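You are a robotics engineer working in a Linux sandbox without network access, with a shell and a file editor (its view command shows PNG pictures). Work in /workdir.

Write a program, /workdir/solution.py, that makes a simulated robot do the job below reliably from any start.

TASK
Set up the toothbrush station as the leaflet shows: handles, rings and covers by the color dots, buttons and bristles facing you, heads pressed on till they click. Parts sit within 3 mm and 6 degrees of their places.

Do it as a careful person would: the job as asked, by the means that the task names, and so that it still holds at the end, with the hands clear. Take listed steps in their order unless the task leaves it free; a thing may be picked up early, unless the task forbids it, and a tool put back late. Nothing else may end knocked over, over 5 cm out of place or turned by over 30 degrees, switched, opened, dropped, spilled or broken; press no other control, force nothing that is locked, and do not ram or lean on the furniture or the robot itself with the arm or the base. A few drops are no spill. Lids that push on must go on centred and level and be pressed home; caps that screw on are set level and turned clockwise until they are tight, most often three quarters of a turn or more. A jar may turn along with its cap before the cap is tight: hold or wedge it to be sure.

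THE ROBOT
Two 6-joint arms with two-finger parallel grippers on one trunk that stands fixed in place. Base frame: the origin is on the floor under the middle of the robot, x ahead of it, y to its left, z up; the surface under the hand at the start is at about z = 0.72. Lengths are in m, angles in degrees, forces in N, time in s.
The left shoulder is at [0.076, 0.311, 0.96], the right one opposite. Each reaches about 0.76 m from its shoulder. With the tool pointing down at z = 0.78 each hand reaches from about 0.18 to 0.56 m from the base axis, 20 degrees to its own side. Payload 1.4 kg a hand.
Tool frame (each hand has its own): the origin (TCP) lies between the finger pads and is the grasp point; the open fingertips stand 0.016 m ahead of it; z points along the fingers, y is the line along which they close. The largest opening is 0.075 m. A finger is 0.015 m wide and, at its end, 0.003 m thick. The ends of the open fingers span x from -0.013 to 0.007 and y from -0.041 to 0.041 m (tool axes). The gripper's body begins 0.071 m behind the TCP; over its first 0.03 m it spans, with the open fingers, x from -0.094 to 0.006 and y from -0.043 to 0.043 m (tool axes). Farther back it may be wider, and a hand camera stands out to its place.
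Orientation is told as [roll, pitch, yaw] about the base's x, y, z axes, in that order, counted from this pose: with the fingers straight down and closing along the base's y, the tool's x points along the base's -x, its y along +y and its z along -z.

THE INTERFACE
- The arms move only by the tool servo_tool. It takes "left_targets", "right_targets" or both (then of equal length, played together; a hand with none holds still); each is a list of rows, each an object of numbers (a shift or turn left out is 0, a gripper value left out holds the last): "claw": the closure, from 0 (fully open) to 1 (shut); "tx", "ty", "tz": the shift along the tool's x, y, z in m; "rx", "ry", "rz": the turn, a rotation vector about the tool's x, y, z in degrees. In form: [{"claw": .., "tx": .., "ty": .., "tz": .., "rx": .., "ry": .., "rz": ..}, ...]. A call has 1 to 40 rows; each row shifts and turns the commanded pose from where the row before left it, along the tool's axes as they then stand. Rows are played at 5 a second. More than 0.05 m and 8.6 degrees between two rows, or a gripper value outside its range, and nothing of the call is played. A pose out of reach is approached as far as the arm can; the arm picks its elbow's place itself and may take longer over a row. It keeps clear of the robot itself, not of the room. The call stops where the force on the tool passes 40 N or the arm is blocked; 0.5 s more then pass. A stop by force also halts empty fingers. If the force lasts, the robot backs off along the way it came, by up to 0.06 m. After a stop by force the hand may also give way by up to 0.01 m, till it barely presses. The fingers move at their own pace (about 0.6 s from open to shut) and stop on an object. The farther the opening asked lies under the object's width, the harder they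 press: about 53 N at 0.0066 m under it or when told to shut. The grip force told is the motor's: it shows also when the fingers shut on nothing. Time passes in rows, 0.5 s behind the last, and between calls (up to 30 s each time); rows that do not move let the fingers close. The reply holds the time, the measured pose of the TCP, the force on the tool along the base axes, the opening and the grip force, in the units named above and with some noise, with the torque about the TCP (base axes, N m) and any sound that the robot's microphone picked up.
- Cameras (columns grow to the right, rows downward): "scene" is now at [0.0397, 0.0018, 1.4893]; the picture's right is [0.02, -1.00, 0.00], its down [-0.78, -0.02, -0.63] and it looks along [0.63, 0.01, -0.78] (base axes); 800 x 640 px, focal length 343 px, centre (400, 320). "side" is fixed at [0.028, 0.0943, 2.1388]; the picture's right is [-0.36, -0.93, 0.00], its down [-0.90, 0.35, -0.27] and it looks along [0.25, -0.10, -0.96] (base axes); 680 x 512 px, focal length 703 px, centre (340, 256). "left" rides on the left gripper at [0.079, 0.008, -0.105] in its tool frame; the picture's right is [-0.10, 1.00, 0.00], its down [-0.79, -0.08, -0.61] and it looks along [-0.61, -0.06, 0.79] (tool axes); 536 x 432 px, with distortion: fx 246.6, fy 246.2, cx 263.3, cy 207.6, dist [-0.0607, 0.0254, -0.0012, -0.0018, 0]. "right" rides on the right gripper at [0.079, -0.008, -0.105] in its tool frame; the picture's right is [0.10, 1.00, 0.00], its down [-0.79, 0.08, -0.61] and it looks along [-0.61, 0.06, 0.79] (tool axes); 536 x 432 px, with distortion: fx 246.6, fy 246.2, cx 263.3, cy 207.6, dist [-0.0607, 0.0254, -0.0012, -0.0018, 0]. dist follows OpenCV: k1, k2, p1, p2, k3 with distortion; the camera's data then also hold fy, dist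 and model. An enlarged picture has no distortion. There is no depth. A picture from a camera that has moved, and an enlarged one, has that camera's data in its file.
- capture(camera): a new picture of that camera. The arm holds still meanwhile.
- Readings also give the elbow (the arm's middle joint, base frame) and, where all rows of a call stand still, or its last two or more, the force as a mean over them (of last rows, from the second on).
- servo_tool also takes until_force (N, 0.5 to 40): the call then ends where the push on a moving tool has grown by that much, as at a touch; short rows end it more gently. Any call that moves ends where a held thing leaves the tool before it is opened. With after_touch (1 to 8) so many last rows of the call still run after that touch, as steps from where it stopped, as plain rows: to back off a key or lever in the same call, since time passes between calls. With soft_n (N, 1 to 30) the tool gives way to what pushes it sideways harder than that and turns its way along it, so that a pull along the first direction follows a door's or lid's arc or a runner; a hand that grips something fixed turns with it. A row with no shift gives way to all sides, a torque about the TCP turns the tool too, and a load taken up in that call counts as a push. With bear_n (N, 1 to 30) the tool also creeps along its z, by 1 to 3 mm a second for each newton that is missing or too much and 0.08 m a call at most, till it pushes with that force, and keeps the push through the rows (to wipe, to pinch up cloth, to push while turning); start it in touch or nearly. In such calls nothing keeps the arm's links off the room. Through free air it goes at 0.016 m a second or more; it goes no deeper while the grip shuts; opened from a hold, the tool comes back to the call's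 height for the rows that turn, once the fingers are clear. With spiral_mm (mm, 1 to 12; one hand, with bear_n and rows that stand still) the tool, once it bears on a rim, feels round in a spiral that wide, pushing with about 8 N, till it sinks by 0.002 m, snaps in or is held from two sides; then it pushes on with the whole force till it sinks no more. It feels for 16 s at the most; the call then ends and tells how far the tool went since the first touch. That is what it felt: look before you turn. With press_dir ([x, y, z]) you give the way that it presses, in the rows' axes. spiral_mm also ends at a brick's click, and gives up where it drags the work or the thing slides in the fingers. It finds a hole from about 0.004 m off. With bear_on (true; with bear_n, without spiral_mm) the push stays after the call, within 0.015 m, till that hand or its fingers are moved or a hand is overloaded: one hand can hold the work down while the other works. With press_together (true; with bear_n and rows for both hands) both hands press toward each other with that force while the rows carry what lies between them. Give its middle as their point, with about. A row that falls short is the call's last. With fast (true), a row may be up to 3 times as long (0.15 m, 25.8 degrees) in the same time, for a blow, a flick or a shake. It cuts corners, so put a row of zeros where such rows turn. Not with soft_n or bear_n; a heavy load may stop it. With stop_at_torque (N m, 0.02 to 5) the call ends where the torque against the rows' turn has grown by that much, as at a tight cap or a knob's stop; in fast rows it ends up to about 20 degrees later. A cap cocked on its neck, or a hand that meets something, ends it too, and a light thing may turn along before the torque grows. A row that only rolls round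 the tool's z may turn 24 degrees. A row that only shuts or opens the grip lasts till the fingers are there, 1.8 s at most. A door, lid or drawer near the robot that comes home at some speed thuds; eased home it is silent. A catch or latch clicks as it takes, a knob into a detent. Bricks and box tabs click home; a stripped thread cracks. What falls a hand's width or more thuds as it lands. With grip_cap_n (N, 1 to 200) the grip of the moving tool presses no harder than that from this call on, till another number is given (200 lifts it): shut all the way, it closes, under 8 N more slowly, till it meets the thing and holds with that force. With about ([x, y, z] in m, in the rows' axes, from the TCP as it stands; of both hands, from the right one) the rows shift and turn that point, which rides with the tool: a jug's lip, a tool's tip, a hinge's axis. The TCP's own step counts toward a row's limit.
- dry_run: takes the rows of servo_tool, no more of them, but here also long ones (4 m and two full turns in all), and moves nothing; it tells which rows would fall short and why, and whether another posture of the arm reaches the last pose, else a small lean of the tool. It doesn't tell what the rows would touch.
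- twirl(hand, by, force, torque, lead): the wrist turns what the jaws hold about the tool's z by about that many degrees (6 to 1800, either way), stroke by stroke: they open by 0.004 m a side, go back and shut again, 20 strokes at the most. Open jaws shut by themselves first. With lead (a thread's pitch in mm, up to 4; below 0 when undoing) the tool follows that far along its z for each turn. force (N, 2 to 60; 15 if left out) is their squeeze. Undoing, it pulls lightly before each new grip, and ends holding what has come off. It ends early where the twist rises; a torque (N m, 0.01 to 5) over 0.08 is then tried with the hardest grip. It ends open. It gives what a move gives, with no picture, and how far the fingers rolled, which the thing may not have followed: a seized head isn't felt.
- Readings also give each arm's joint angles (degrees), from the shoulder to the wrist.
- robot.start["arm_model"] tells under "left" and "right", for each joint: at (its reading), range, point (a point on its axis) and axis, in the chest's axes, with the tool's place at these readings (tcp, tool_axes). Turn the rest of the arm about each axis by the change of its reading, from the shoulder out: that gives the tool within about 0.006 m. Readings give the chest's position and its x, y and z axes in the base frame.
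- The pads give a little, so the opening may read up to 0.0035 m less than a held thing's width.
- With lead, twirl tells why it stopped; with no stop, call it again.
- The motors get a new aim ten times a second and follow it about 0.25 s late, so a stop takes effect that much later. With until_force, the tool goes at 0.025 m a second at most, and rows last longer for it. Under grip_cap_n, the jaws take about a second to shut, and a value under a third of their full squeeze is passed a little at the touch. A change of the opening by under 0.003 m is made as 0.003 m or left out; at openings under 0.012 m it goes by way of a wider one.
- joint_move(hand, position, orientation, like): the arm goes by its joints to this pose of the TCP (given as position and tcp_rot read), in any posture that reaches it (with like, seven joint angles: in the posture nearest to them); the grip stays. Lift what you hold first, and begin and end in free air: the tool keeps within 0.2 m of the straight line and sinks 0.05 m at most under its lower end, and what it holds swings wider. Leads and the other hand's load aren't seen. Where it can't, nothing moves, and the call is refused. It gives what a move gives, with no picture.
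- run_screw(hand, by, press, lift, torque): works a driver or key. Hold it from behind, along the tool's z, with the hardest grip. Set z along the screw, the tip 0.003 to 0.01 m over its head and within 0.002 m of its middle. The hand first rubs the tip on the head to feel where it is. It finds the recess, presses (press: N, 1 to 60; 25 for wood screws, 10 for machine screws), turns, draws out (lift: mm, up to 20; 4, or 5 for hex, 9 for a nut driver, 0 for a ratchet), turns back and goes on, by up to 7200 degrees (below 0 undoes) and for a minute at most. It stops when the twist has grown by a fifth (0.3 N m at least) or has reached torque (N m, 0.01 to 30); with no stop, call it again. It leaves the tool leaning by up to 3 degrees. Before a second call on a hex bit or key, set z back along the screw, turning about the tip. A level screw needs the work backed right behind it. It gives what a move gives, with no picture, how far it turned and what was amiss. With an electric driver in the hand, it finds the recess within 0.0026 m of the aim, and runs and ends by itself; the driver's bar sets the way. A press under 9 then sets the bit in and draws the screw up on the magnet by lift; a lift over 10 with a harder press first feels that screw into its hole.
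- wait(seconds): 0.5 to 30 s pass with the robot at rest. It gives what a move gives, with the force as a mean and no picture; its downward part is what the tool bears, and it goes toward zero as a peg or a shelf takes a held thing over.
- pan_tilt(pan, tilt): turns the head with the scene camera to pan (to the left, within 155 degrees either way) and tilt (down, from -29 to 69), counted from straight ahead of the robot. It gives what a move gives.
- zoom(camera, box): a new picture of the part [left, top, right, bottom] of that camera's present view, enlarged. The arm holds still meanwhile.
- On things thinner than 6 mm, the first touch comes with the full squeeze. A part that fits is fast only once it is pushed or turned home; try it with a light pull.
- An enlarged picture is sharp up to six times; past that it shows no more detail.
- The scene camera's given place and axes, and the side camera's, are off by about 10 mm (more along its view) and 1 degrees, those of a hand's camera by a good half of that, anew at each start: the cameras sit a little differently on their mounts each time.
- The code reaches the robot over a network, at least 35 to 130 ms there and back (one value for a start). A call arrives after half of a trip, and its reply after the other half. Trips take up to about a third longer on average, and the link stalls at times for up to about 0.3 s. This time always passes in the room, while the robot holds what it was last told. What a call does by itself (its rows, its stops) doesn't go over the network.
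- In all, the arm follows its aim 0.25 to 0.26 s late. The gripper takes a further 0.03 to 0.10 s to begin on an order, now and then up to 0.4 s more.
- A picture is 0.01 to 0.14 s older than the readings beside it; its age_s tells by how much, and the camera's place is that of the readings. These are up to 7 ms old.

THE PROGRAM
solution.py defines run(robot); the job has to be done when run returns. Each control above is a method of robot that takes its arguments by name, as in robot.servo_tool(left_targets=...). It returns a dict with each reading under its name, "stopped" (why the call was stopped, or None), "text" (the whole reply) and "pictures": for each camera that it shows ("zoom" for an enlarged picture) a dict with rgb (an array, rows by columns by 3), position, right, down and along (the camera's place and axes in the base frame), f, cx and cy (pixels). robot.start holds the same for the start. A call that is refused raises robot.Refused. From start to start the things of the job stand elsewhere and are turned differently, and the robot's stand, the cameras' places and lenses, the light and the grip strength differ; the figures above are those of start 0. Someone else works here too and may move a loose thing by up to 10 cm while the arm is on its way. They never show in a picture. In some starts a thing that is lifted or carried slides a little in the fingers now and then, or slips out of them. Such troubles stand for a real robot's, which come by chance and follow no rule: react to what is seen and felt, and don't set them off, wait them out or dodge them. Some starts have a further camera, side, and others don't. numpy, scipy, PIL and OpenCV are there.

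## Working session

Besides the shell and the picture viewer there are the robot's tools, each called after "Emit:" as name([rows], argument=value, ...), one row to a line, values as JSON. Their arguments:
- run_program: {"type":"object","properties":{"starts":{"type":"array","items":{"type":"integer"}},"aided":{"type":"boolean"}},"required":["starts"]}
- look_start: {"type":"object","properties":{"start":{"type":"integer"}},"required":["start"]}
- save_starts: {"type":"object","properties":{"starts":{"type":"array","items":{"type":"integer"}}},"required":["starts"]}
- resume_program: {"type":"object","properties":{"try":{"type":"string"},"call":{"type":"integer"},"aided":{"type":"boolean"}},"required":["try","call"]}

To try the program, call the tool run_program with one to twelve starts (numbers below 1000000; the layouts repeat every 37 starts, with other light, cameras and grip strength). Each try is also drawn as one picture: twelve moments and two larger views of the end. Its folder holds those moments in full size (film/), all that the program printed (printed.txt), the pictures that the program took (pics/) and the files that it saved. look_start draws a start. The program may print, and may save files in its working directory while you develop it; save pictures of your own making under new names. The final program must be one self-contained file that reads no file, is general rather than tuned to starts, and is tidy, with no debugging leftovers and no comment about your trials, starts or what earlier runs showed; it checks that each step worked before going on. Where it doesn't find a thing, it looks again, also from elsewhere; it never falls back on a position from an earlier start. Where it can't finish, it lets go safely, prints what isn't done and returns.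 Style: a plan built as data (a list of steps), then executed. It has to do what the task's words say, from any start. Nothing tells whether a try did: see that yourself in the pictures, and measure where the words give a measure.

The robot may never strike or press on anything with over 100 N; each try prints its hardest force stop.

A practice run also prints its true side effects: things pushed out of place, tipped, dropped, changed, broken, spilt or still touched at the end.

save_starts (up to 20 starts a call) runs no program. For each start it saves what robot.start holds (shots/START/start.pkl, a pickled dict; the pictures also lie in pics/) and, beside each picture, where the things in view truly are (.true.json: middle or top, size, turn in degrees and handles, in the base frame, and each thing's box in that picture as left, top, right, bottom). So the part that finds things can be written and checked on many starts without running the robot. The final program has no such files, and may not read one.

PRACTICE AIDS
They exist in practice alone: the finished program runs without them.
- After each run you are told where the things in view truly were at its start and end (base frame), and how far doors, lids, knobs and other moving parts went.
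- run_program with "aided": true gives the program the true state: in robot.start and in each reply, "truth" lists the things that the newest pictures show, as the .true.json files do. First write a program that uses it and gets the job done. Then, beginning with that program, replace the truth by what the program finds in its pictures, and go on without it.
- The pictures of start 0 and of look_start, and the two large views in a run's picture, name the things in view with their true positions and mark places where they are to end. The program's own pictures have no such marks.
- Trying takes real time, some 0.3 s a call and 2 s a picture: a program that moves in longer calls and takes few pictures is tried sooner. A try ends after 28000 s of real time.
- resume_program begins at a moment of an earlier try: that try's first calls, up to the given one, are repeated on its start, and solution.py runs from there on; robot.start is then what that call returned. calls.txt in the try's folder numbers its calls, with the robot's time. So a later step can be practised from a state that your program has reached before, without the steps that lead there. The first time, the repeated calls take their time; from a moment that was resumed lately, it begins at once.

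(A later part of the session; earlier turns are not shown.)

```bash
cd /workdir && cat src/30_shapes.py src/32_kinds.py src/35_colour.py src/40_fitting.py
```

```text
MAT_Z, TABLE_Z, HOLE_DEPTH = -30.0, -42.0, 22.0
BRUSH_ROW, DOT_ROW, FRONT_ROW = 30.0, 7.0, -36.0
BRUSH_PLACES = (93.0, 31.0, -31.0, -93.0)
FRONT_PLACES = {"tube": 95.0, "floss": 30.0, "timer": -34.0, "cup": -93.0}
FACING_ROBOT = turn(Y, -90)


def station_pieces():
    pieces = [block("white", (-65, 65), (-130, 130), (-0.1, 0)),
              block("hole", (-64, 64), (-129, 129), (MAT_Z, -1), edges=False)]
    for y in BRUSH_PLACES:
        pieces += [disc("hole", 13.5, shift(BRUSH_ROW, y)), disc("dot", 6, shift(DOT_ROW, y))]
    for kind, radius in (("tube", 14.5), ("timer", 10.5), ("cup", 17.5)):
        pieces.append(disc("hole", radius, shift(FRONT_ROW, FRONT_PLACES[kind])))
    slot = corners((-8.75, 8.75), (-20.75, 20.75), (0,))
    return pieces + [mark("hole", slot, shift(FRONT_ROW, FRONT_PLACES["floss"]))]


def handle_pieces(colour):
    return [lathe(colour, (0, 11.9), (1.1, 13), (2, 13)),
            lathe("white", (2, 13), (26, 13)),
            lathe(colour, (26, 13), (98.5, 13), (120.7, 10.6), (122, 9.8)),
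            lathe("white", (122, 4.2), (128, 4.2), (128.5, 3.7), facets=24),
            lathe("steel", (128.5, 2), (145.5, 2), (146.8, 0.8), facets=16),
            disc("white", 5, shift(-13.55, 0, 84) @ FACING_ROBOT),
            disc("white", 3, shift(-13.55, 0, 68) @ FACING_ROBOT)]


def ring_pieces(colour):
    return [lathe(colour, (0, 9.6), (0.4, 10), (5.6, 10), (6, 9.6)),
            disc("hole", 5.3, shift(z=6)), disc("hole", 5.3, turn(X, 180))]


def rounded_block(xs, ys, zs, radius):
    inner = corners(*[(low + radius, high - radius) for low, high in (xs, ys, zs)])
    outward = unit(corners((-1, 0, 1), (-1, 0, 1), (-1, 0, 1)))
    points = (inner[:, None] + radius * outward).reshape(-1, 3)
    return points[ConvexHull(points).vertices]


def head_pieces(_):
    return [lathe("white", (0, 6.6), (0.7, 7.25), (12.2, 7.25), (20, 6)),
            lathe("white", (20, 6), (47, 3.55)),
            Piece("white", rounded_block((-1, 4.65), (-5.55, 5.55), (44, 66), 2.2)),
            block("bristle", (-7.8, -1), (-3.9, 3.9), (48.2, 63.9))]


def cover_pieces(colour):
    return [lathe(colour, (0, 12.5), (28, 12.5), (31, 10.5)), disc("hole", 9.9, turn(X, 180))]


def tube_pieces(_):
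    waist, crimp = circle(1, 62) * (8.4, 17, 1), corners((-0.4, 0.4), (-20.6, 20.6), (99.5,))
    return [lathe("orange", (0, 13.2), (0.8, 14), (24, 14)),
            Piece("white", np.vstack([circle(13.5, 24), waist])), Piece("white", np.vstack([waist, crimp]))]


def floss_pieces(_):
    section = (-7.85, 7.85), (-19.7, 19.7)
    lid = np.vstack([corners(*section, (37.6, 45)), corners((-7.6, 7.6), (-16.4, 16.4), (49.8,))])
    return [block("purple", *section, (0, 36.6)), block("white", *section, (36.6, 37.6)), Piece("purple", lid)]


def timer_pieces(_):
    return [lathe("red", (0, 9.1), (0.9, 10), (8, 10)), lathe("red", (62, 10), (69.1, 10), (70, 9.1)),
            lathe("sand", (8, 6), (24, 6), (35, 0.8), facets=16)]


def cup_pieces(_):
    return [lathe("teal", (0, 16.5), (0.5, 17), (24, 17)), lathe("teal", (24, 17), (48, 20.1)),
            disc("hole", 18.55, shift(z=48))]


# Cross-sections of a finger: z, front x, back x, inner y and outer y, counted from the pad.
FINGER = np.array([[15.6, 5, -5, 0, 2.2], [15.2, 6.1, -7.7, 0, 2.76], [-10.5, 5.8, -27.4, 0.47, 7.57],
                   [-30, 6.3, -46.7, 2.1, 14.9], [-45, 6.4, -67, 2.8, 21], [-54, 6.4, -94, 3, 24],
                   [-70, 6.4, -94, 3, 24]])
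WIDEST = 75.0


def finger_pieces(side):
    cuts = [corners((front, back), (side * inner, side * outer), (z,)) for z, front, back, inner, outer in FINGER]
    return [Piece("dark", np.vstack(cuts[:3])), Piece("dark", np.vstack(cuts[2:4])),
            Piece("dark", np.vstack(cuts[3:5]), edges=False), Piece("dark", np.vstack(cuts[4:]), edges=False)]


def finger_balls(side):
    rows, z = [], 14.7
    while z > -68:
        front, back, inner, outer = (np.interp(-z, -FINGER[:, 0], column) for column in FINGER[:, 1:].T)
        radius, y = (outer - inner) / 2, side * (outer + inner) / 2
        rows.append(ball_row((front - radius, y, z), (back + radius, y, z), radius * 1.1, max(4, radius * 1.1)))
        z -= max(3.5, radius * 1.1)
    return np.vstack(rows)


def link_pieces():
    """Rough hulls of the links and the gripper's body, which hide things from the cameras."""
    def hull(*spans):
        return block("dark", *spans, edges=False)
    return [[], [hull((-42, 42), (-48, 48), (-40, 305))], [hull((-102, 30), (-42, 42), (-30, 280))],
            [hull((-48, 48), (-42, 42), (-36, 110))], [hull((-48, 48), (-36, 36), (-36, 50))], [],
            [hull((-95, 7), (-46, 46), (-100, -62)), hull((-95, -12), (-32, 32), (-170, -100)),
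             hull((-14, 72), (-12, 12), (-130, -116)), hull((72, 106), (-22, 22), (-135, -108))]]


def link_balls(side):
    """Balls around the forearm, the wrist, and the gripper's body with its camera, by link."""
    body = [ball_row((x, -35, -79.5), (x, 35, -79.5), 10.5, 12) for x in np.linspace(-86, -2, 8)]
    body += [ball_row((-44, 0, -108), (-44, 0, -165), 31, 15), ball_row((-77, -7, -101), (-77, 7, -101), 18),
             ball_row((-14, 5 * side, -122), (72, 5 * side, -122), 7), [[86, 7 * side, -116, 19]]]
    return {2: ball_row((-60, 0, 40), (-60, 0, 245), 44), 3: ball_row((0, 0, 0), (0, 0, 74), 50),
            6: np.vstack(body)}


# ---------------------------------------------------------------- the parts

@dataclass(frozen=True)
class Kind:
    """What is known of a kind of part.  Its origin is the middle of its lower end."""

    pieces: object
    solids: tuple
    period: float                       # turn about its axis that changes nothing; 0 if round
    holds: tuple                        # heights at which the pads take it, best first
    squeeze: float
    seat: float = -HOLE_DEPTH           # height of its origin over the station's top or a handle's foot
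    gate: float = HOLE_DEPTH            # how far over its seat it has to be lined up
    play: float = 0.6                   # how well it has to be lined up there
    flats: float = 15.0                 # angle between the directions that the fingers may close along
    bites: tuple = (10, 7, 5)           # how far the fingertips may reach past the hold
    pitch: float = 25.0                 # best lean of the fingers from its axis
    weight: float = 0.1
    stand: Solid = None                 # the rails or the peg that it is laid out on
    peg: float = 0.0                    # how high that holds it over the mat
    rests: tuple = ("upright", "lying", "leaning", "upside down")

    @property
    def height(self):
        return max(solid.at[2, 3] + solid.half[2] for solid in self.solids)

    @property
    def hover(self):
        """How far over its seat it is clear of what takes it."""
        return max(self.gate, (SHAFT_TOP - self.seat) * (self.seat > 0)) + 14


SHOULDER_TOP, COLLAR_TOP, SHAFT_TOP = 122.0, 128.5, 146.8
BUTTONS = (58, 95)
KINDS = {
    "handle": Kind(handle_pieces, (rod(13, 0, SHOULDER_TOP), rod(4.5, SHOULDER_TOP, SHAFT_TOP)), 360,
                   (68, 76, 60, 52, 44, 108), 40, pitch=55, weight=0.8, stand=box((10, 85), (-26, 26), (0, 4), slack=7)),
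    "tube": Kind(tube_pieces, (rod(14, 0, 40), box((-11, 11), (-18, 18), (40, 66), 8), box((-7, 7), (-20.6, 20.6), (66, 99.5))),
                 180, (48, 56, 36, 12), 14, flats=90, pitch=35, weight=0.3),
    "cup": Kind(cup_pieces, (rod(20.1, 0, 48),), 0, (41, 33, 12), 10, play=0.5),
    "floss": Kind(floss_pieces, (box((-7.9, 7.9), (-19.7, 19.7), (0, 49.8)),), 180, (41, 33, 22, 10), 20, play=0.45, flats=90),
    "timer": Kind(timer_pieces, (rod(10, 0, 70),), 0, (66, 56, 46, 35, 24, 14, 4), 18),
    "cover": Kind(cover_pieces, (rod(12.5, 0, 31),), 0, (19, 25, 12), 14, COLLAR_TOP + 38, 28, play=0.8),
    "head": Kind(head_pieces, (rod(8, 0, 66),), 360, (18,), 45, COLLAR_TOP, SHAFT_TOP - COLLAR_TOP,
                 pitch=5, stand=rod(3, 0, 15, slack=4)),
    "ring": Kind(ring_pieces, (rod(10, 0, 6),), 0, (3.5,), 14, SHOULDER_TOP, COLLAR_TOP - SHOULDER_TOP,
                 bites=(3.5, 2), pitch=20, stand=rod(5, 0, 14, slack=4), peg=8, rests=("upright", "leaning")),
}


class Part(Frame):
    """One thing to set up.  Its state is "unseen", "loose", "held" or "placed"."""

    def __init__(self, sort, colour=None):
        self.sort, self.colour, self.kind = sort, colour, KINDS[sort]
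        super().__init__(pieces=self.kind.pieces(colour), solids=self.kind.solids)
        self.state, self.touched, self.home = "unseen", False, None

    def __str__(self):
        return f"the {self.colour} {self.sort}" if self.colour else f"the {self.sort}"

    def middle(self):
        return apply(self.world(), Z * self.kind.height / 2)

    def spin(self, degrees):
        """Turn the model about its axis; the doubt stays as it lies in the world."""
        both = np.kron(np.eye(2), turn(Z, degrees)[:3, :3])
        self.local, self.covariance = self.local @ turn(Z, degrees), both.T @ self.covariance @ both

    def lose(self):
        self.attach(None)
        self.state = "unseen"

    def movable(self):
        """Whether it may be set aside: what still waits on its peg or rails had better stay there."""
        return self.state == "loose" and (self.touched or self.kind.stand is None)


# ---------------------------------------------------------------- colours

# Hue, its half width, and the ranges of saturation and brightness under neutral light.
PALETTE = {
    "blue": (212, 13, 0.37, 2, 25, 999), "green": (125, 26, 0.27, 2, 25, 999),
    "pink": (341, 16, 0.22, 0.55, 25, 999), "yellow": (50, 9, 0.52, 2, 25, 999),
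    "purple": (279, 38, 0.20, 2, 25, 999), "red": (5, 10, 0.51, 2, 25, 999),
    "teal": (169, 17, 0.37, 2, 20, 999), "orange": (25, 10, 0.53, 2, 25, 999),
    "white": (0, 999, -1, 0.155, 68, 999), "steel": (0, 999, -1, 0.17, 35, 999),
    "bristle": (204, 17, 0.04, 0.58, 40, 999), "sand": (43, 10, 0.33, 0.54, 40, 999),
    "dark": (0, 999, -1, 0.24, -99, 92), "hole": (0, 999, -1, 2, -99, 135),
    "dot": (0, 999, 0.2, 2, 40, 999), "mat": (172, 24, 0.11, 0.33, 25, 175),
    "wood": (36, 11, 0.18, 0.47, 60, 999), "paper": (0, 999, -1, 0.2, 100, 999),
}
COLOURS = list(PALETTE)
BRUSH_COLOURS = COLOURS[:4]
COLOUR_TABLE = np.array(list(PALETTE.values()), np.float32)
MAT_TINT = np.array([0.87, 1.08, 1.05])


def balanced(image, gains):
    """The image under channel gains, such that what was overexposed stays so."""
    return np.minimum(image * (gains / gains.min()), 255)


def membership(colours, kinds, shade=0.0, sheen=0.0):
    """How well RGB values (rows, columns, 3) fit the palette entries of their rows or cells.

    Glare shifts the hue of colours, and light from the wooden table warms neutral ones.
    In full shade, they may be as dark as they like; with sheen, they may be paler and further off.
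    """
    hue, saturation, value = np.moveaxis(cv2.cvtColor(np.maximum(colours, 1), cv2.COLOR_RGB2HSV), -1, 0)
    middle, width, pale, vivid, dim, bright = np.moveaxis(COLOUR_TABLE[kinds], -1, 0)
    glare = np.clip((value - 246) / 8, 0, 1)
    warmth = (width > 180) * np.clip(2 - abs(wrap(hue - 32)) / 20, 0, 1)
    saturation = saturation * (1 - 0.45 * warmth) * value / (value + 12 * shade)
    dim = dim - shade * (dim + 15).clip(0)
    margins = [(width + 15 * glare + 20 * sheen - abs(wrap(hue - middle))) / 7,
               (saturation - pale * (1 - 0.4 * sheen) + 0.08 * glare) / 0.08,
               (vivid + 0.1 * sheen - saturation) / 0.08, (value - dim) / 30, (bright - value) / 40]
    return np.clip(0.5 + np.min(margins, 0), 0, 1)


def unlikeness(colours, kinds):
    """How far RGB values lie from their palette entries in the plane of hue and saturation."""
    hue, saturation, value = np.moveaxis(cv2.cvtColor(np.maximum(colours, 1), cv2.COLOR_RGB2HSV), -1, 0)
    middle, width, pale, *_ = np.moveaxis(COLOUR_TABLE[kinds], -1, 0)
    typical = (width < 180) * (pale + 0.25) * np.exp(1j * np.radians(middle))
    return abs(saturation * value / (value + 10) * np.exp(1j * np.radians(hue)) - typical)


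# ---------------------------------------------------------------- fitting outlines

class View:
    """An undistorted picture and the frame of the camera that took it."""

    def __init__(self, image, focal, centre, frame):
        self.image, self.focal, self.centre, self.frame = image, focal, np.asarray(centre), frame
        self.size = np.array(image.shape[1::-1])

    def local(self, points):
        return apply(inverse(self.frame.world()), points)

    def pixels(self, local):
        return self.focal * local[..., :2] / np.maximum(local[..., 2:], 1e-3) + self.centre

    def project(self, points):
        return self.pixels(self.local(points))

    def rays(self, pixels):
        flat = (np.asarray(pixels, float) - self.centre) / self.focal
        return unit(np.concatenate([flat, np.ones_like(flat[..., :1])], -1)) @ self.frame.world()[:3, :3].T

    def on_level(self, pixels, z):
        eye, rays = self.frame.world()[:3, 3], self.rays(pixels)
        return eye + rays * (z - eye[2]) / rays[..., 2:]

    def contains(self, pixels, border=0):
        return ((pixels >= border) & (pixels <= self.size - 1 - border)).all(-1)

    def sample(self, pixels):
        return cv2.remap(self.image, pixels.astype(np.float32), None, cv2.INTER_CUBIC,
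                         borderMode=cv2.BORDER_REPLICATE)

    def shade(self, local):
        """How deep points lie in the shadow between the fingers, if this is a hand's view."""
        away = norm(apply(self.frame.local, local) - (-15, 0, -40))
        return np.clip((70 - away) / 35, 0, 1) * (self.frame.parent is not None)


def first_hits(view, pixels, bodies):
    """Distance to, and colour of, the nearest modelled surface behind each pixel."""
    depth, colour = np.full(len(pixels), np.inf), np.full(len(pixels), -1)
    eye, rays = view.frame.world()[:3, 3], view.rays(pixels)
    for body in bodies:
        world = body.world()
        own_eye, own_rays = apply(inverse(world), eye), rays @ world[:3, :3]
        for piece in body.pieces:
            if piece.shows(own_eye):
                entry = piece.entry(own_eye, own_rays)
                colour[entry < depth] = COLOURS.index(piece.colour)
                depth = np.minimum(depth, entry)
    return depth, colour


class Outline:
    """Points on the visible outline of a body in a view, and the edges found near them."""

    SPACING = 5.0
    STEP_ASIDE = 0.7
    SHEEN_DEPTH = 1.8

    def __init__(self, view, body, bodies):
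        self.view, self.body = view, body
        to_view = inverse(view.frame.world()) @ body.world()
        eye = inverse(to_view)[:3, 3]
        found = [self.along(piece, eye) for piece in body.pieces if piece.edges and piece.shows(eye)]
        points, outward, inside, spacing = (np.concatenate(column) for column in zip(*found))
        local = apply(to_view, points)
        pixels = view.pixels(local)
        keep = np.flatnonzero((local[:, 2] > 15) & view.contains(pixels, 4))
        normals = unit((outward[keep] @ to_view[:3, :3].T)[:, :2])
        aside = normals * np.maximum(self.STEP_ASIDE * view.focal / local[keep, 2:], 1.7)
        depth, colour = first_hits(view, np.vstack([pixels[keep] - aside, pixels[keep] + aside]), bodies)
        depth, colour, distance = depth.reshape(2, -1), colour.reshape(2, -1), norm(local[keep])
        seen = (colour[0] == inside[keep]) & (colour[1] != inside[keep])
        seen &= (depth[0] > distance - 14) & (depth[1] > distance - 4)
        keep = keep[seen]
        self.points, self.pixels, self.normals = points[keep], pixels[keep], normals[seen]
        self.inside, self.spacing = inside[keep], spacing[keep]
        self.scale, self.shade = view.focal / local[keep, 2], view.shade(local[keep])

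    def along(self, piece, eye):
        start = piece.points[piece.rim(eye)]
        end = np.roll(start, -1, 0)
        a, b = unit(start - eye), unit(end - eye)
        arc = np.r_[0, np.cumsum(norm(b - a))]
        distance = norm(piece.centre - eye)
        step = max(self.SPACING / self.view.focal, 0.6 / distance, arc[-1] / 160)
        count = int(arc[-1] / step) + 4
        at = np.interp((np.arange(count) + 0.5) * arc[-1] / count, arc, np.arange(len(arc)))
        side, share = at.astype(int), (at % 1)[:, None]
        outward = unit(np.cross(a, b))[side]
        outward *= -np.sign(outward @ (piece.points.mean(0) - eye))[:, None]
        return (start[side] + share * (end - start)[side], outward,
                np.full(count, COLOURS.index(piece.colour)), np.full(count, arc[-1] / count * distance))

    def search(self, reach):
        """Rate every place within reach (mm) across the outline as the body's edge."""
        self.reach = max(2.5, reach * np.median(self.scale))
        step = max(0.5, self.reach / 14)
        lag = max(1, round(0.9 / step))
        gap = max(lag, round(2.0 / step))
        depth = max(gap, round(self.SHEEN_DEPTH * np.median(self.scale) / step))
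        count = int(self.reach / step) + 1
        across = np.arange(-count - depth, count + gap + 1) * step
        line = self.pixels[:, None] + across[:, None] * self.normals[:, None]
        tangent = (self.normals[:, ::-1] * (0.8, -0.8))[:, None]
        profile = (self.view.sample(line + tangent) + self.view.sample(line - tangent)) / 2
        middle = np.arange(depth, len(across) - gap)
        change = profile[:, middle + lag] - profile[:, middle - lag]
        contrast = norm(change)
        fitting = self.colour_fit(profile, middle - depth, middle - gap, middle + gap)
        before, peak, after = contrast[:, :-2], contrast[:, 1:-1], contrast[:, 2:]
        is_peak = (peak >= before) & (peak > after) & self.view.contains(line[:, middle[1:-1]], 2)
        nudge = 0.5 * (before - after) / np.minimum(before - 2 * peak + after, -1e-6)
        self.offsets = across[middle[1:-1]] + step * nudge * is_peak
        self.rating = is_peak * fitting[:, 1:-1] * peak ** 2 / (peak ** 2 + 18.0 ** 2) * (peak / 60) ** 0.2
        self.polarity = np.tanh(change[:, 1:-1].sum(-1) / (peak + 1))

    def colour_fit(self, profile, deep, inner, outer):
        """How well the colours on both sides speak for an edge of the body.

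        Glossy sides fade to grey at the outline; there it is enough that the colour changes the right way.
        """
        kinds, shade = self.inside[:, None], self.shade[:, None]
        member, unlike = membership(profile, kinds, shade), unlikeness(profile, kinds)
        plain = (0.1 + member[:, inner]) * (1.1 - 0.7 * member[:, outer]) / 1.21
        trend = np.clip((unlike[:, outer] - unlike[:, inner]) / 0.08, 0, 1)
        return np.maximum(plain, trend * (0.15 + 0.55 * membership(profile[:, deep], kinds, shade, 1.0)))

    def best_shift(self):
        """How far across itself the outline moves under the best shift in the picture."""
        steps = np.linspace(-self.reach, self.reach, 29)
        near = np.exp(-0.5 * ((self.offsets[:, None] - steps[:, None]) / (self.reach / 12)) ** 2)
        rated = (near * self.rating[:, None]).max(-1)
        shifts = np.stack(np.meshgrid(steps, steps), -1).reshape(-1, 2)
        shifts = shifts[norm(shifts) <= self.reach]
        moved = shifts @ self.normals.T
        index = np.rint((moved + self.reach) / (steps[1] - steps[0])).astype(int)
        total = rated[np.arange(len(rated)), index].sum(1) * (1 - 0.15 * norm(shifts) / self.reach)
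        return moved[np.argmax(total)]

    def linearise(self, free):
        """How far the outline has moved across itself, and its derivatives by the frames."""
        world = apply(self.body.world(), self.points)
        local = self.view.local(world)
        moved = np.sum((self.view.pixels(local) - self.pixels) * self.normals, 1)
        slope = np.c_[self.normals, -np.sum(self.normals * local[:, :2], 1) / local[:, 2]]
        slope = (slope * self.view.focal / local[:, 2:]) @ self.view.frame.world()[:3, :3].T
        jacobian = np.zeros((len(world), 6 * len(free) + 1))
        for index, frame in enumerate(free):
            sign = (frame in self.body.chain()) - (frame in self.view.frame.chain())
            if sign:
                at = frame.world()
                own = sign * slope @ at[:3, :3]
                lever = np.radians(np.cross(apply(inverse(at), world), own))
                jacobian[:, 6 * index:6 * index + 6] = np.c_[own, lever]
        return moved, jacobian

    def choose(self, expected, width):
        """The likeliest edge near the expected offsets: its offset, rating and polarity."""
        score = self.rating * np.exp(-0.5 * ((self.offsets - expected[:, None]) / width) ** 2)
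        pick = np.arange(len(score)), score.argmax(1)
        return self.offsets[pick], self.rating[pick], self.polarity[pick]

    def noise(self):
        return np.hypot(0.3, 0.1 * self.scale)


def fit(views, targets, free, bodies, reach=4.0):
    """Move the free frames, as far as their doubt allows, till the targets' outlines lie on edges.

    Returns for each target the share of its visible outline that does, and that outline's length.
    """
    start = [frame.local.copy() for frame in free]
    prior = np.zeros((6 * len(free) + 1,) * 2)
    prior[-1, -1] = 1 / 0.3 ** 2
    for index, frame in enumerate(free):
        part = slice(6 * index, 6 * index + 6)
        prior[part, part] = np.linalg.inv(frame.covariance + 1e-6 * np.eye(6))
    state, information, first = np.zeros(len(prior)), prior, True
    while True:
        outlines = [Outline(view, body, bodies) for view in views for body in targets]
        outlines = [outline for outline in outlines if len(outline.points) >= 4]
        for outline in outlines:
            outline.search(reach)
        for narrowing in (0.35, 0.25, 0.18, 0.14):
            information, pull = prior.copy(), -prior @ state
            for outline in outlines:
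                moved, jacobian = outline.linearise(free)
                expected = outline.best_shift() if first and reach > 2 else moved
                width = np.maximum(outline.reach * narrowing, 2 * outline.noise())
                offset, rating, polarity = outline.choose(expected, width[:, None])
                jacobian[:, -1] = polarity
                weight = rating / (1 + (2 * (offset - expected) / width) ** 2) ** 2
                weight *= np.minimum(1, outline.spacing / 4) / outline.noise() ** 2
                information += jacobian.T @ (jacobian * weight[:, None])
                pull += jacobian.T @ (weight * (offset - moved - polarity * state[-1]))
            state += np.linalg.solve(information, pull)
            for index, frame in enumerate(free):
                frame.local = start[index] @ from_twist(state[6 * index:6 * index + 6])
            first = False
        if reach <= 1.0:
            break
        reach = max(1.0, reach / 2.5)
    covariance = np.linalg.inv(information)
    for index, frame in enumerate(free):
        frame.covariance = covariance[6 * index:6 * index + 6, 6 * index:6 * index + 6]
    return {body: support([outline for outline in outlines if outline.body is body]) for body in targets}


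def support(outlines, tolerance=0.35):
    """The share of the outlines that lies within the tolerance (mm) of an edge, and their length."""
    good, length = 0.0, 1e-6
    for outline in outlines:
        moved, _ = outline.linearise([])
        slack = np.maximum(1.0, tolerance * outline.scale)
        offset, rating, _ = outline.choose(moved, slack[:, None])
        good += outline.spacing @ ((abs(offset - moved) < slack) * np.minimum(1, rating / 0.3))
        length += outline.spacing.sum()
    return good / length, length
```

```bash
cd /workdir && cat src/45_seeking.py src/50_arm.py src/55_routes.py
```

```text
# ---------------------------------------------------------------- seeking by colour

class Evidence:
    """A coarse copy of a view; it tells where a colour shows that the known bodies don't explain."""

    def __init__(self, view, bodies):
        image = cv2.resize(view.image, None, fx=0.5, fy=0.5, interpolation=cv2.INTER_AREA)
        self.view = View(image, view.focal / 2, (view.centre - 0.5) / 2, view.frame)
        self.depth, self.known = np.full(image.shape[:2], np.inf), np.full(image.shape[:2], -1)
        self.fits, self.explained = {}, np.zeros(image.shape[:2], np.float32)
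        for body in bodies:
            self.include(body)

    def render(self, body):
        """The window of the picture around a body, and the body's depth and colour in it."""
        pixels = self.view.project(body.points())
        left, top = np.clip(pixels.min(0), 0, self.view.size - 1).astype(int)
        right, bottom = np.clip(pixels.max(0) + 2, 1, self.view.size).astype(int)
        grid = np.stack(np.meshgrid(np.arange(left, right), np.arange(top, bottom)), -1)
        depth, colour = first_hits(self.view, grid.reshape(-1, 2), [body])
        return np.s_[top:bottom, left:right], depth.reshape(grid.shape[:2]), colour.reshape(grid.shape[:2])

    def include(self, body):
        window, depth, colour = self.render(body)
        nearer = depth < self.depth[window]
        self.depth[window][nearer], self.known[window][nearer] = depth[nearer], colour[nearer]
        self.explained[window][nearer] = membership(self.view.image[window], colour)[nearer]

    def surplus(self, colour):
        """From 1 where the colour shows unexplained to -1 where what is known shows instead."""
        if colour not in self.fits:
            self.fits[colour] = membership(self.view.image, colour)
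        fits = self.fits[colour]
        return fits - np.maximum(self.explained, 0.3 * (1 - fits))

    def match(self, body, reach=0):
        """The body's best shift in the picture, within reach (mm).

        Returns that shift, the area that then speaks for the body, and the area of it in view.
        """
        (rows, columns), depth, colour = self.render(body)
        shown = depth < self.depth[rows, columns] + 10
        if not shown.any():
            return np.zeros(2), 0.0, 0.0
        cell = np.median(depth[shown]) / self.view.focal
        margin = int(reach / cell)
        region = np.s_[rows.start:rows.stop + 2 * margin, columns.start:columns.stop + 2 * margin]
        scores = sum(cv2.matchTemplate(np.pad(self.surplus(index), margin)[region],
                                       (shown & (colour == index)).astype(np.float32), cv2.TM_CCORR)
                     for index in np.unique(colour[shown]))
        _, score, _, best = cv2.minMaxLoc(scores)
        return np.subtract(best, margin), score * cell ** 2, shown.sum() * cell ** 2

    def seeds(self, part, count):
        """Pixels around which the part's colours show on the mat, the table or the station."""
        ground = np.isin(self.known, [COLOURS.index(name) for name in ("mat", "wood", "white", "dot")])
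        own = {COLOURS.index(piece.colour) for piece in part.pieces if piece.colour not in ("hole", "steel")}
        shows = ground * np.max([self.surplus(colour) for colour in own], 0).clip(0)
        if not ground.any():
            return []
        cell = np.median(self.depth[ground]) / self.view.focal
        size = max(part.kind.height, 20) / cell
        seeds = []
        while len(seeds) < count:
            _, peak, _, seed = cv2.minMaxLoc(cv2.GaussianBlur(shows, (0, 0), size / 5))
            if peak * 2 * np.pi * (size * cell / 5) ** 2 < 25:
                break
            seeds.append(seed)
            cv2.circle(shows, seed, int(0.75 * size), 0, -1)
        return np.array(seeds, float)


# ---------------------------------------------------------------- one arm

ROW_SHIFT, ROW_TURN, ROWS_PER_CALL = 48.0, 8.2, 40
LEVERS = np.radians([430, 450, 380, 260, 200, 110])     # mm at the hand for a degree of each joint
STIFFNESS = np.radians([80, 80, 80, 10, 10, 10]) * 1000     # N mm per degree

# Friction holds a joint still while its command lies within a band, in degrees.  The band widens
# and sags with the lever of the hand's weight about the joint.
HAND_WEIGHT_AT = np.array([-30, 0, -100])
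FRICTION = np.array([0.47, 0.0, 0.78, 0.82, 0.88, 0.76])
FRICTION_PER_LEVER = np.array([0, 3.25, 1.3, 4.3, 4.3, 4.3]) / 1000
SAG_PER_LEVER = np.array([0, 0.5, 0.6, 0.4, 0.4, 0.4]) / 1000

# A one-row pulse of its command moves a joint by a share of what lies somewhat beyond that band.
PULSE_EXTRA = np.array([0.06, 0.12, 0.15, 0.24, 0.3, 0.29])
PULSE_SHARE = np.array([0.44, 0.75, 0.63, 0.46, 0.48, 0.53])
PULSE_SCATTER = np.array([0.16, 0.35, 0.25, 0.11, 0.08, 0.06])

# What the readings leave out: the base's shift and turn, lasting and passing joint offsets.
ERROR_SIZES = np.array([14, 14, 14, 0.8, 0.8, 1.2] + [0.6, 0.6, 0.6, 3, 3, 3] + [0.25, 0.25, 0.25, 0.5, 0.5, 0.4])
PASSING = slice(12, 18)


def camera_pose(picture):
    axes = np.c_[picture["right"], picture["down"], picture["along"]]
    left, _, right = np.linalg.svd(axes)
    return pose(left @ right, 1000 * np.asarray(picture["position"]))


def tool_reading(reply, name):
    roll, pitch, yaw = reply[name + "_tcp_rot"]
    place = shift(*1000 * np.asarray(reply[name + "_position"]))
    return place @ turn(Z, yaw) @ turn(Y, pitch) @ turn(X, roll) @ FINGERS_DOWN


def span(a, b):
    """Roughly how far the hand travels between two postures."""
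    return norm((a - b) * LEVERS)


class Arm:
    """Where an arm truly is, as far as pictures have shown, and how to make it go elsewhere."""

    def __init__(self, robot, name):
        self.robot, self.name, self.side = robot, name, SIDES[name]
        self.base = np.eye(4)
        self.error, self.covariance = np.zeros(len(ERROR_SIZES)), np.diag(ERROR_SIZES ** 2)
        self.lag, self.pulse_lag = np.zeros((2, 6)), np.array([-PULSE_EXTRA, PULSE_EXTRA])
        self.links = [Frame(pieces=pieces) for pieces in link_pieces()]
        self.tool = self.links[-1]
        self.fingers = [Frame(parent=self.tool, pieces=finger_pieces(side)) for side in (1, -1)]
        self.link_bunches = {link: in_bunches(balls) for link, balls in link_balls(self.side).items()}
        self.finger_bunches = [in_bunches(finger_balls(side)) for side in (1, -1)]
        self.held, self.way_back, self.sounds = None, None, []
        self.command = tool_reading(robot.start, name)
        self.joints = solve_joints(self.side, self.command)
        self.absorb(robot.start)
        self.lens = robot.capture(camera=name)["pictures"][name]
        self.camera = Frame(inverse(self.reading) @ camera_pose(self.lens), self.tool)

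    def links_at(self, joints, error=None):
        error = self.error if error is None else error
        base = from_twist(error[:6]) @ self.base
        return [base @ link for link in link_poses(self.side, joints + error[6:12] + error[PASSING])]

    def tool_at(self, joints, error=None):
        return self.links_at(joints, error)[-1]

    def joints_for(self, tool):
        base = from_twist(self.error[:6]) @ self.base
        return solve_joints(self.side, inverse(base) @ tool) - self.error[6:12] - self.error[PASSING]

    def error_slope(self):
        back = inverse(self.tool_at(self.joints))
        return np.array([to_twist(back @ self.tool_at(self.joints, self.error + step)) * 100
                         for step in np.eye(len(self.error)) / 100]).T

    def refresh(self):
        for frame, link in zip(self.links, self.links_at(self.joints)):
            frame.local = link
        for finger, side in zip(self.fingers, (1, -1)):
            finger.local = shift(y=side * self.opening / 2)
        slope = self.error_slope()
        self.tool.covariance = slope @ self.covariance @ slope.T

    def absorb(self, reply):
        """Take in new readings; the farther the arm went, the less its passing errors are known."""
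        self.reply = reply
        self.sounds.append(reply.get("heard") or "")
        self.reading = tool_reading(reply, self.name)
        self.opening = 1000 * reply[self.name + "_grip_width"]
        before, self.joints = self.joints, solve_joints(self.side, self.reading)
        kept = np.ones(len(self.error))
        kept[PASSING] = np.exp(-0.01 - span(before, self.joints) / 500)
        self.error = self.error * kept
        self.covariance = self.covariance * np.outer(kept, kept) + np.diag((1 - kept ** 2) * ERROR_SIZES ** 2)
        self.refresh()

    def learn(self):
        """Take what a fit has found out about the tool's pose into the arm's errors."""
        slope = self.error_slope()
        before = slope @ self.covariance @ slope.T
        gain = self.covariance @ slope.T @ np.linalg.inv(before)
        for _ in range(3):
            self.error = self.error + gain @ to_twist(inverse(self.tool_at(self.joints)) @ self.tool.local)
        self.covariance = self.covariance - gain @ (before - self.tool.covariance) @ gain.T
        self.refresh()

    def rows_to(self, targets):
        rows, last = [], self.command
        for target in targets:
            step = to_twist(inverse(last) @ target)
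            count = int(max(norm(step[:3]) / ROW_SHIFT, norm(step[3:]) / ROW_TURN)) + 1
            stops = [between(last, target, share) for share in np.linspace(0, 1, count + 1)]
            for start, end in zip(stops, stops[1:]):
                values = to_twist(inverse(start) @ end) / (1000, 1000, 1000, 1, 1, 1)
                rows.append((dict(zip(("tx", "ty", "tz", "rx", "ry", "rz"), values.tolist())), end))
            last = target
        return rows

    def play(self, commands, opening=None, **options):
        """Send a list of joint commands, one for each row."""
        rows = self.rows_to(link_poses(self.side, commands)[-1])
        if opening is not None:
            rows[0][0]["claw"] = float(np.clip(1 - opening / WIDEST, 0, 1))
        calls = -(-len(rows) // ROWS_PER_CALL)
        for indices in np.array_split(np.arange(len(rows)), calls):
            try:
                reply = self.robot.servo_tool(**{self.name + "_targets": [rows[i][0] for i in indices]}, **options)
                self.command = rows[indices[-1]][1]
                self.absorb(reply)
                reasons = [reply["stopped"]] + [reply[key] for key in reply if "out of reach" in key]
            except self.robot.Refused as refusal:
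                reasons = [f"refused, {refusal}"]
            if any(reasons):
                self.relax()
                raise Trouble(f"the {self.name} arm stopped: {next(filter(None, reasons))}")

    def relax(self):
        """Command the arm to be where it is."""
        self.command = self.reading
        with suppress(self.robot.Refused):
            self.absorb(self.robot.joint_move(hand=self.name, position=self.reply[self.name + "_position"],
                                              orientation=self.reply[self.name + "_tcp_rot"]))

    def commanded(self):
        return solve_joints(self.side, self.command)

    def levers(self, joints, point):
        """How far a point of the tool rises for a radian of each joint."""
        tools = link_poses(self.side, joints[..., None, :] + np.eye(7, 6) / 100)[-1]
        heights = apply(tools, point)[..., 2]
        return np.degrees(heights[..., :6] - heights[..., 6:]) * 100

    def band(self, joints):
        """The least and the greatest lead of their commands at which the joints stand still."""
        levers = self.levers(joints, HAND_WEIGHT_AT)
        middle, half = SAG_PER_LEVER * levers, FRICTION + FRICTION_PER_LEVER * abs(levers)
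        if self.held is not None:
            centre = apply(self.held.local, Z * self.held.kind.height / 2)
            middle += self.held.kind.weight * self.levers(joints, centre) / STIFFNESS
        return np.array([middle - half + self.lag[0], middle + half + self.lag[1]])

    def neutral(self, joints):
        return joints + self.band(joints).mean(0)

    def rest(self):
        self.play([self.neutral(self.joints)] * 2)

    def grip(self, opening, **options):
        self.play([self.commanded()], opening, **options)

    def follow(self, path, free=False):
        """Go through postures, one a row, leading each joint by as much as it trails.

        How much that is, is learned from the moves that end in free air.
        """
        steps = np.diff(np.vstack([self.joints, path]), axis=0)
        forward, band = (1 + np.tanh(steps / 0.04)) / 2, self.band(path)
        leading = path + band[0] * (1 - forward) + band[1] * forward
        commands = np.vstack([leading, leading[-1], self.neutral(path[-1])])
        self.play(np.where(steps.any(0), commands, self.commanded()))
        note("data", "follow", self, steps[-4:], leading[-1], path[-1], free)
        sure = free & (abs(steps[-4:].sum(0)) > 1.2)
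        for way, moved in enumerate((steps[-1] < -0.1, steps[-1] > 0.1)):
            self.lag[way] += 0.15 * (sure & moved) * np.clip(path[-1] - self.joints, -0.4, 0.4)

    def nudge(self, change):
        """Move some joints by up to a degree, by a pulse of their command."""
        before, chosen, ways = self.joints, change != 0, ((change > 0).astype(int), np.arange(6))
        pulse = before + (self.band(before) + self.pulse_lag)[ways] + change / PULSE_SHARE
        after = self.neutral(before + change)
        self.play(np.where(chosen, [pulse, after, after], self.commanded()))
        note("data", "nudge", self, before, pulse, change)
        self.pulse_lag[ways] += chosen * np.clip(0.35 * (before + change - self.joints) / PULSE_SHARE, -0.25, 0.25)
        self.pulse_lag = np.clip(self.pulse_lag, -1.5, 1.5)

    def motions(self, local):
        """The twist of a frame on the tool, in its own axes, for a degree of each joint."""
        back = inverse(self.tool_at(self.joints) @ local)
        return np.array([to_twist(back @ moved @ local) * 100 for moved in self.tool_at(self.joints + np.eye(6) / 100)]).T

    def settle(self, local, goal, weights, rounds=6):
        """Bring a frame on the tool to a goal, by nudging the joints that spoil least.

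        The weights (6x6) turn the frame's offset from the goal into errors that may be up to 1.
        Returns how many nudges it took.
        """
        for done in range(rounds):
            errors = weights @ to_twist(inverse(goal) @ self.tool.world() @ local)
            slope, options = weights @ self.motions(local), []
            for chosen in product((0, 1), repeat=6):
                columns = slope * chosen
                change = -np.linalg.solve(columns.T @ columns + 0.2 * np.eye(6), columns.T @ errors)
                left = np.r_[errors + slope @ change, 0.4 * change, (columns * PULSE_SCATTER).ravel()]
                options.append((left @ left + 0.03 * sum(chosen), change))
            expected, change = min(options, key=lambda option: option[0])
            note("settle", errors, change)
            if errors @ errors < max(1, 1.25 * expected):
                return done
            self.nudge(change / max(1, abs(change).max()))
        return rounds

    def sink(self, local, level):
        """Lower a frame on the tool to a level by the shoulder alone, which keeps it on a known arc."""
        for extra in (0.1, 0.4, 0.7):
            missing = (self.tool.world() @ local)[2, 3] - level
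            if missing > 1.2:
                change = extra - missing / np.radians(self.levers(self.joints, local[:3, 3])[1])
                self.follow(self.joints + np.outer(np.linspace(0, change, 4)[1:], np.eye(6)[1]))

    def pushing(self, local, force):
        """The command that makes a frame on the tool push along its own -z with a force."""
        return self.neutral(self.joints) - force * np.degrees(self.motions(local)[2]) / STIFFNESS

    def load(self):
        if self.held is not None:
            return in_bunches(np.vstack([solid.moved(self.held.local).balls() for solid in self.held.solids]))

    def gaps(self, joints, solids, opening=None, load=None):
        """How near the arm, and what it carries (bunches in the tool's frame), come to the solids."""
        links = self.links_at(np.nan_to_num(joints))
        half = np.asarray(self.opening if opening is None else opening) / 2
        placed = [(links[link], bunches) for link, bunches in self.link_bunches.items()]
        placed += [(links[-1] @ shift(y=side * half), bunches) for side, bunches in zip((1, -1), self.finger_bunches)]
        if load is not None:
            placed.append((links[-1], load))
        return clearance(placed, solids)

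    def trunk(self):
        """The robot's own body, as this arm has to keep clear of it."""
        solids = [box((-300, 162), (-424, 424), (500, 853), slack=-5), box((-300, 30), (-70, 70), (850, 1600))]
        solids += [rod(62, 850, 1000).moved(shift(62, 300 * side)) for side in (1, -1)]
        return [solid.moved(from_twist(self.error[:6]) @ self.base) for solid in solids]

    def solids(self):
        """The arm as an obstacle for the other one."""
        boxes = [(link, *np.c_[piece.points.min(0), piece.points.max(0)])
                 for link in self.links for piece in link.pieces]
        boxes += [(self.tool, (-70, 8), (-60, 60), (-62, 16)), (self.tool, (66, 110), (-28, 28), (-142, -98))]
        return [box(xs, ys, zs, slack=-8).moved(link.world()) for link, xs, ys, zs in boxes]


# ---------------------------------------------------------------- routes

def joint_line(start, end, step=6.0):
    return np.linspace(start, end, 2 + int(span(start, end) / step))


def tool_line(arm, start, end, step=3.0):
    """Postures that carry the tool straight from one pose to another."""
    twist = to_twist(inverse(start) @ end)
    count = 2 + int((norm(twist[:3]) + 2 * norm(twist[3:])) / step)
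    return arm.joints_for(np.array([start @ from_twist(twist * share) for share in np.linspace(0, 1, count)]))


def paced(path, gaps, top_speed=45.0):
    """One posture a row along a finely divided path: slow near things and at the ends."""
    steps = span(path[1:], path[:-1]) + 1e-9
    gone = np.r_[0, np.cumsum(steps)]
    speed = np.clip(4 + 1.2 * gaps, 5, top_speed)
    speed[[0, -1]] = np.minimum(speed[[0, -1]], (8, 4))
    speed = np.sqrt((speed[:, None] ** 2 + 16 * abs(gone[:, None] - gone)).min(0))
    rows = np.r_[0, np.cumsum(steps * 2 / (speed[1:] + speed[:-1]))]
    at = np.linspace(0, rows[-1], int(rows[-1]) + 2)[1:]
    return np.array([np.interp(at, rows, column) for column in path.T]).T


def clear_stretches(starts, ends, is_clear):
    """Each straight line between postures as far as it is clear, and whether that is all of it."""
    lines = [joint_line(start, end) for start, end in zip(starts, ends)]
    flags = np.split(is_clear(np.vstack(lines)), np.cumsum([len(line) for line in lines])[:-1])
    return [line[:np.argmin(np.r_[clear, False])] for line, clear in zip(lines, flags)], np.array([clear.all() for clear in flags])


def branch_out(arm, tree, is_clear, random, count=40):
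    """Add ways to a tree of ways: from their tips mostly upward and back along the fingers."""
    ways = [tree[index] for index in random.integers(len(tree), size=count)]
    tips = np.array([way[-1] for way in ways])
    up, back = random.uniform(0, 1, (2, count)) ** 2 * 160
    aside = random.normal(0, 1, (2, count)) * random.uniform(0, 70, count)
    targets = arm.joints_for(shift(*aside, up) @ arm.tool_at(tips) @ shift(z=-back))
    targets = np.where(np.isnan(targets), tips, targets) + random.normal(0, 12, (count, 6)) * (random.uniform(size=(count, 1)) < 0.3)
    stretches, _ = clear_stretches(tips, np.clip(targets, JOINT_RANGE[:, 0] + 3, JOINT_RANGE[:, 1] - 3), is_clear)
    new = [way + [stretch[-2]] for way, stretch in zip(ways, stretches) if len(stretch) > 4]
    tree += new
    return new


def shortened(way, is_clear):
    """The shortest clear path through some of the corners of a way and the middles of its legs."""
    nodes = np.vstack([way[0], *(np.linspace(a, b, 3)[1:] for a, b in zip(way, way[1:]))])
    first, second = np.triu_indices(len(nodes), 1)
    usable = clear_stretches(nodes[first], nodes[second], is_clear)[1] | (second - first == 1)
    costs = np.zeros((len(nodes), len(nodes)))
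    costs[first, second] = usable * (span(nodes[first], nodes[second]) + 40)
    previous, stops = dijkstra(costs, indices=0, return_predecessors=True)[1], [len(nodes) - 1]
    while stops[0]:
        stops.insert(0, previous[stops[0]])
    return np.vstack([joint_line(nodes[a], nodes[b]) for a, b in zip(stops, stops[1:])])


def find_route(arm, goal, gaps, wanted, rounds, random):
    """A finely divided path to a posture that keeps the wanted gap, or None.

    gaps rates postures.  Near its ends the path may be as tight as they are.
    """
    ends = np.array([arm.joints, goal])
    end_gaps = gaps(ends)

    def is_clear(postures):
        away = span(postures[:, None], ends)
        return gaps(postures) >= np.minimum(wanted, (end_gaps - 1.5 + 0.12 * np.maximum(away - 20, 0)).min(1))

    if is_clear(joint_line(*ends)).all():
        return joint_line(*ends)
    trees = [[[end]] for end in ends]
    for _ in range(rounds):
        forth, back = (branch_out(arm, tree, is_clear, random) + tree[:1] for tree in trees)
        pairs = [(a, trees[1][index]) for a in forth for index in random.integers(len(trees[1]), size=1)]
        pairs += [(min(trees[0], key=lambda a: span(a[-1], b[-1])), b) for b in back]
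        _, joined = clear_stretches([a[-1] for a, _ in pairs], [b[-1] for _, b in pairs], is_clear)
        ways = [np.array(a + b[::-1]) for (a, b), clear in zip(pairs, joined) if clear]
        if ways:
            return shortened(min(ways, key=lambda way: span(way[1:], way[:-1]).sum()), is_clear)
    return None
```

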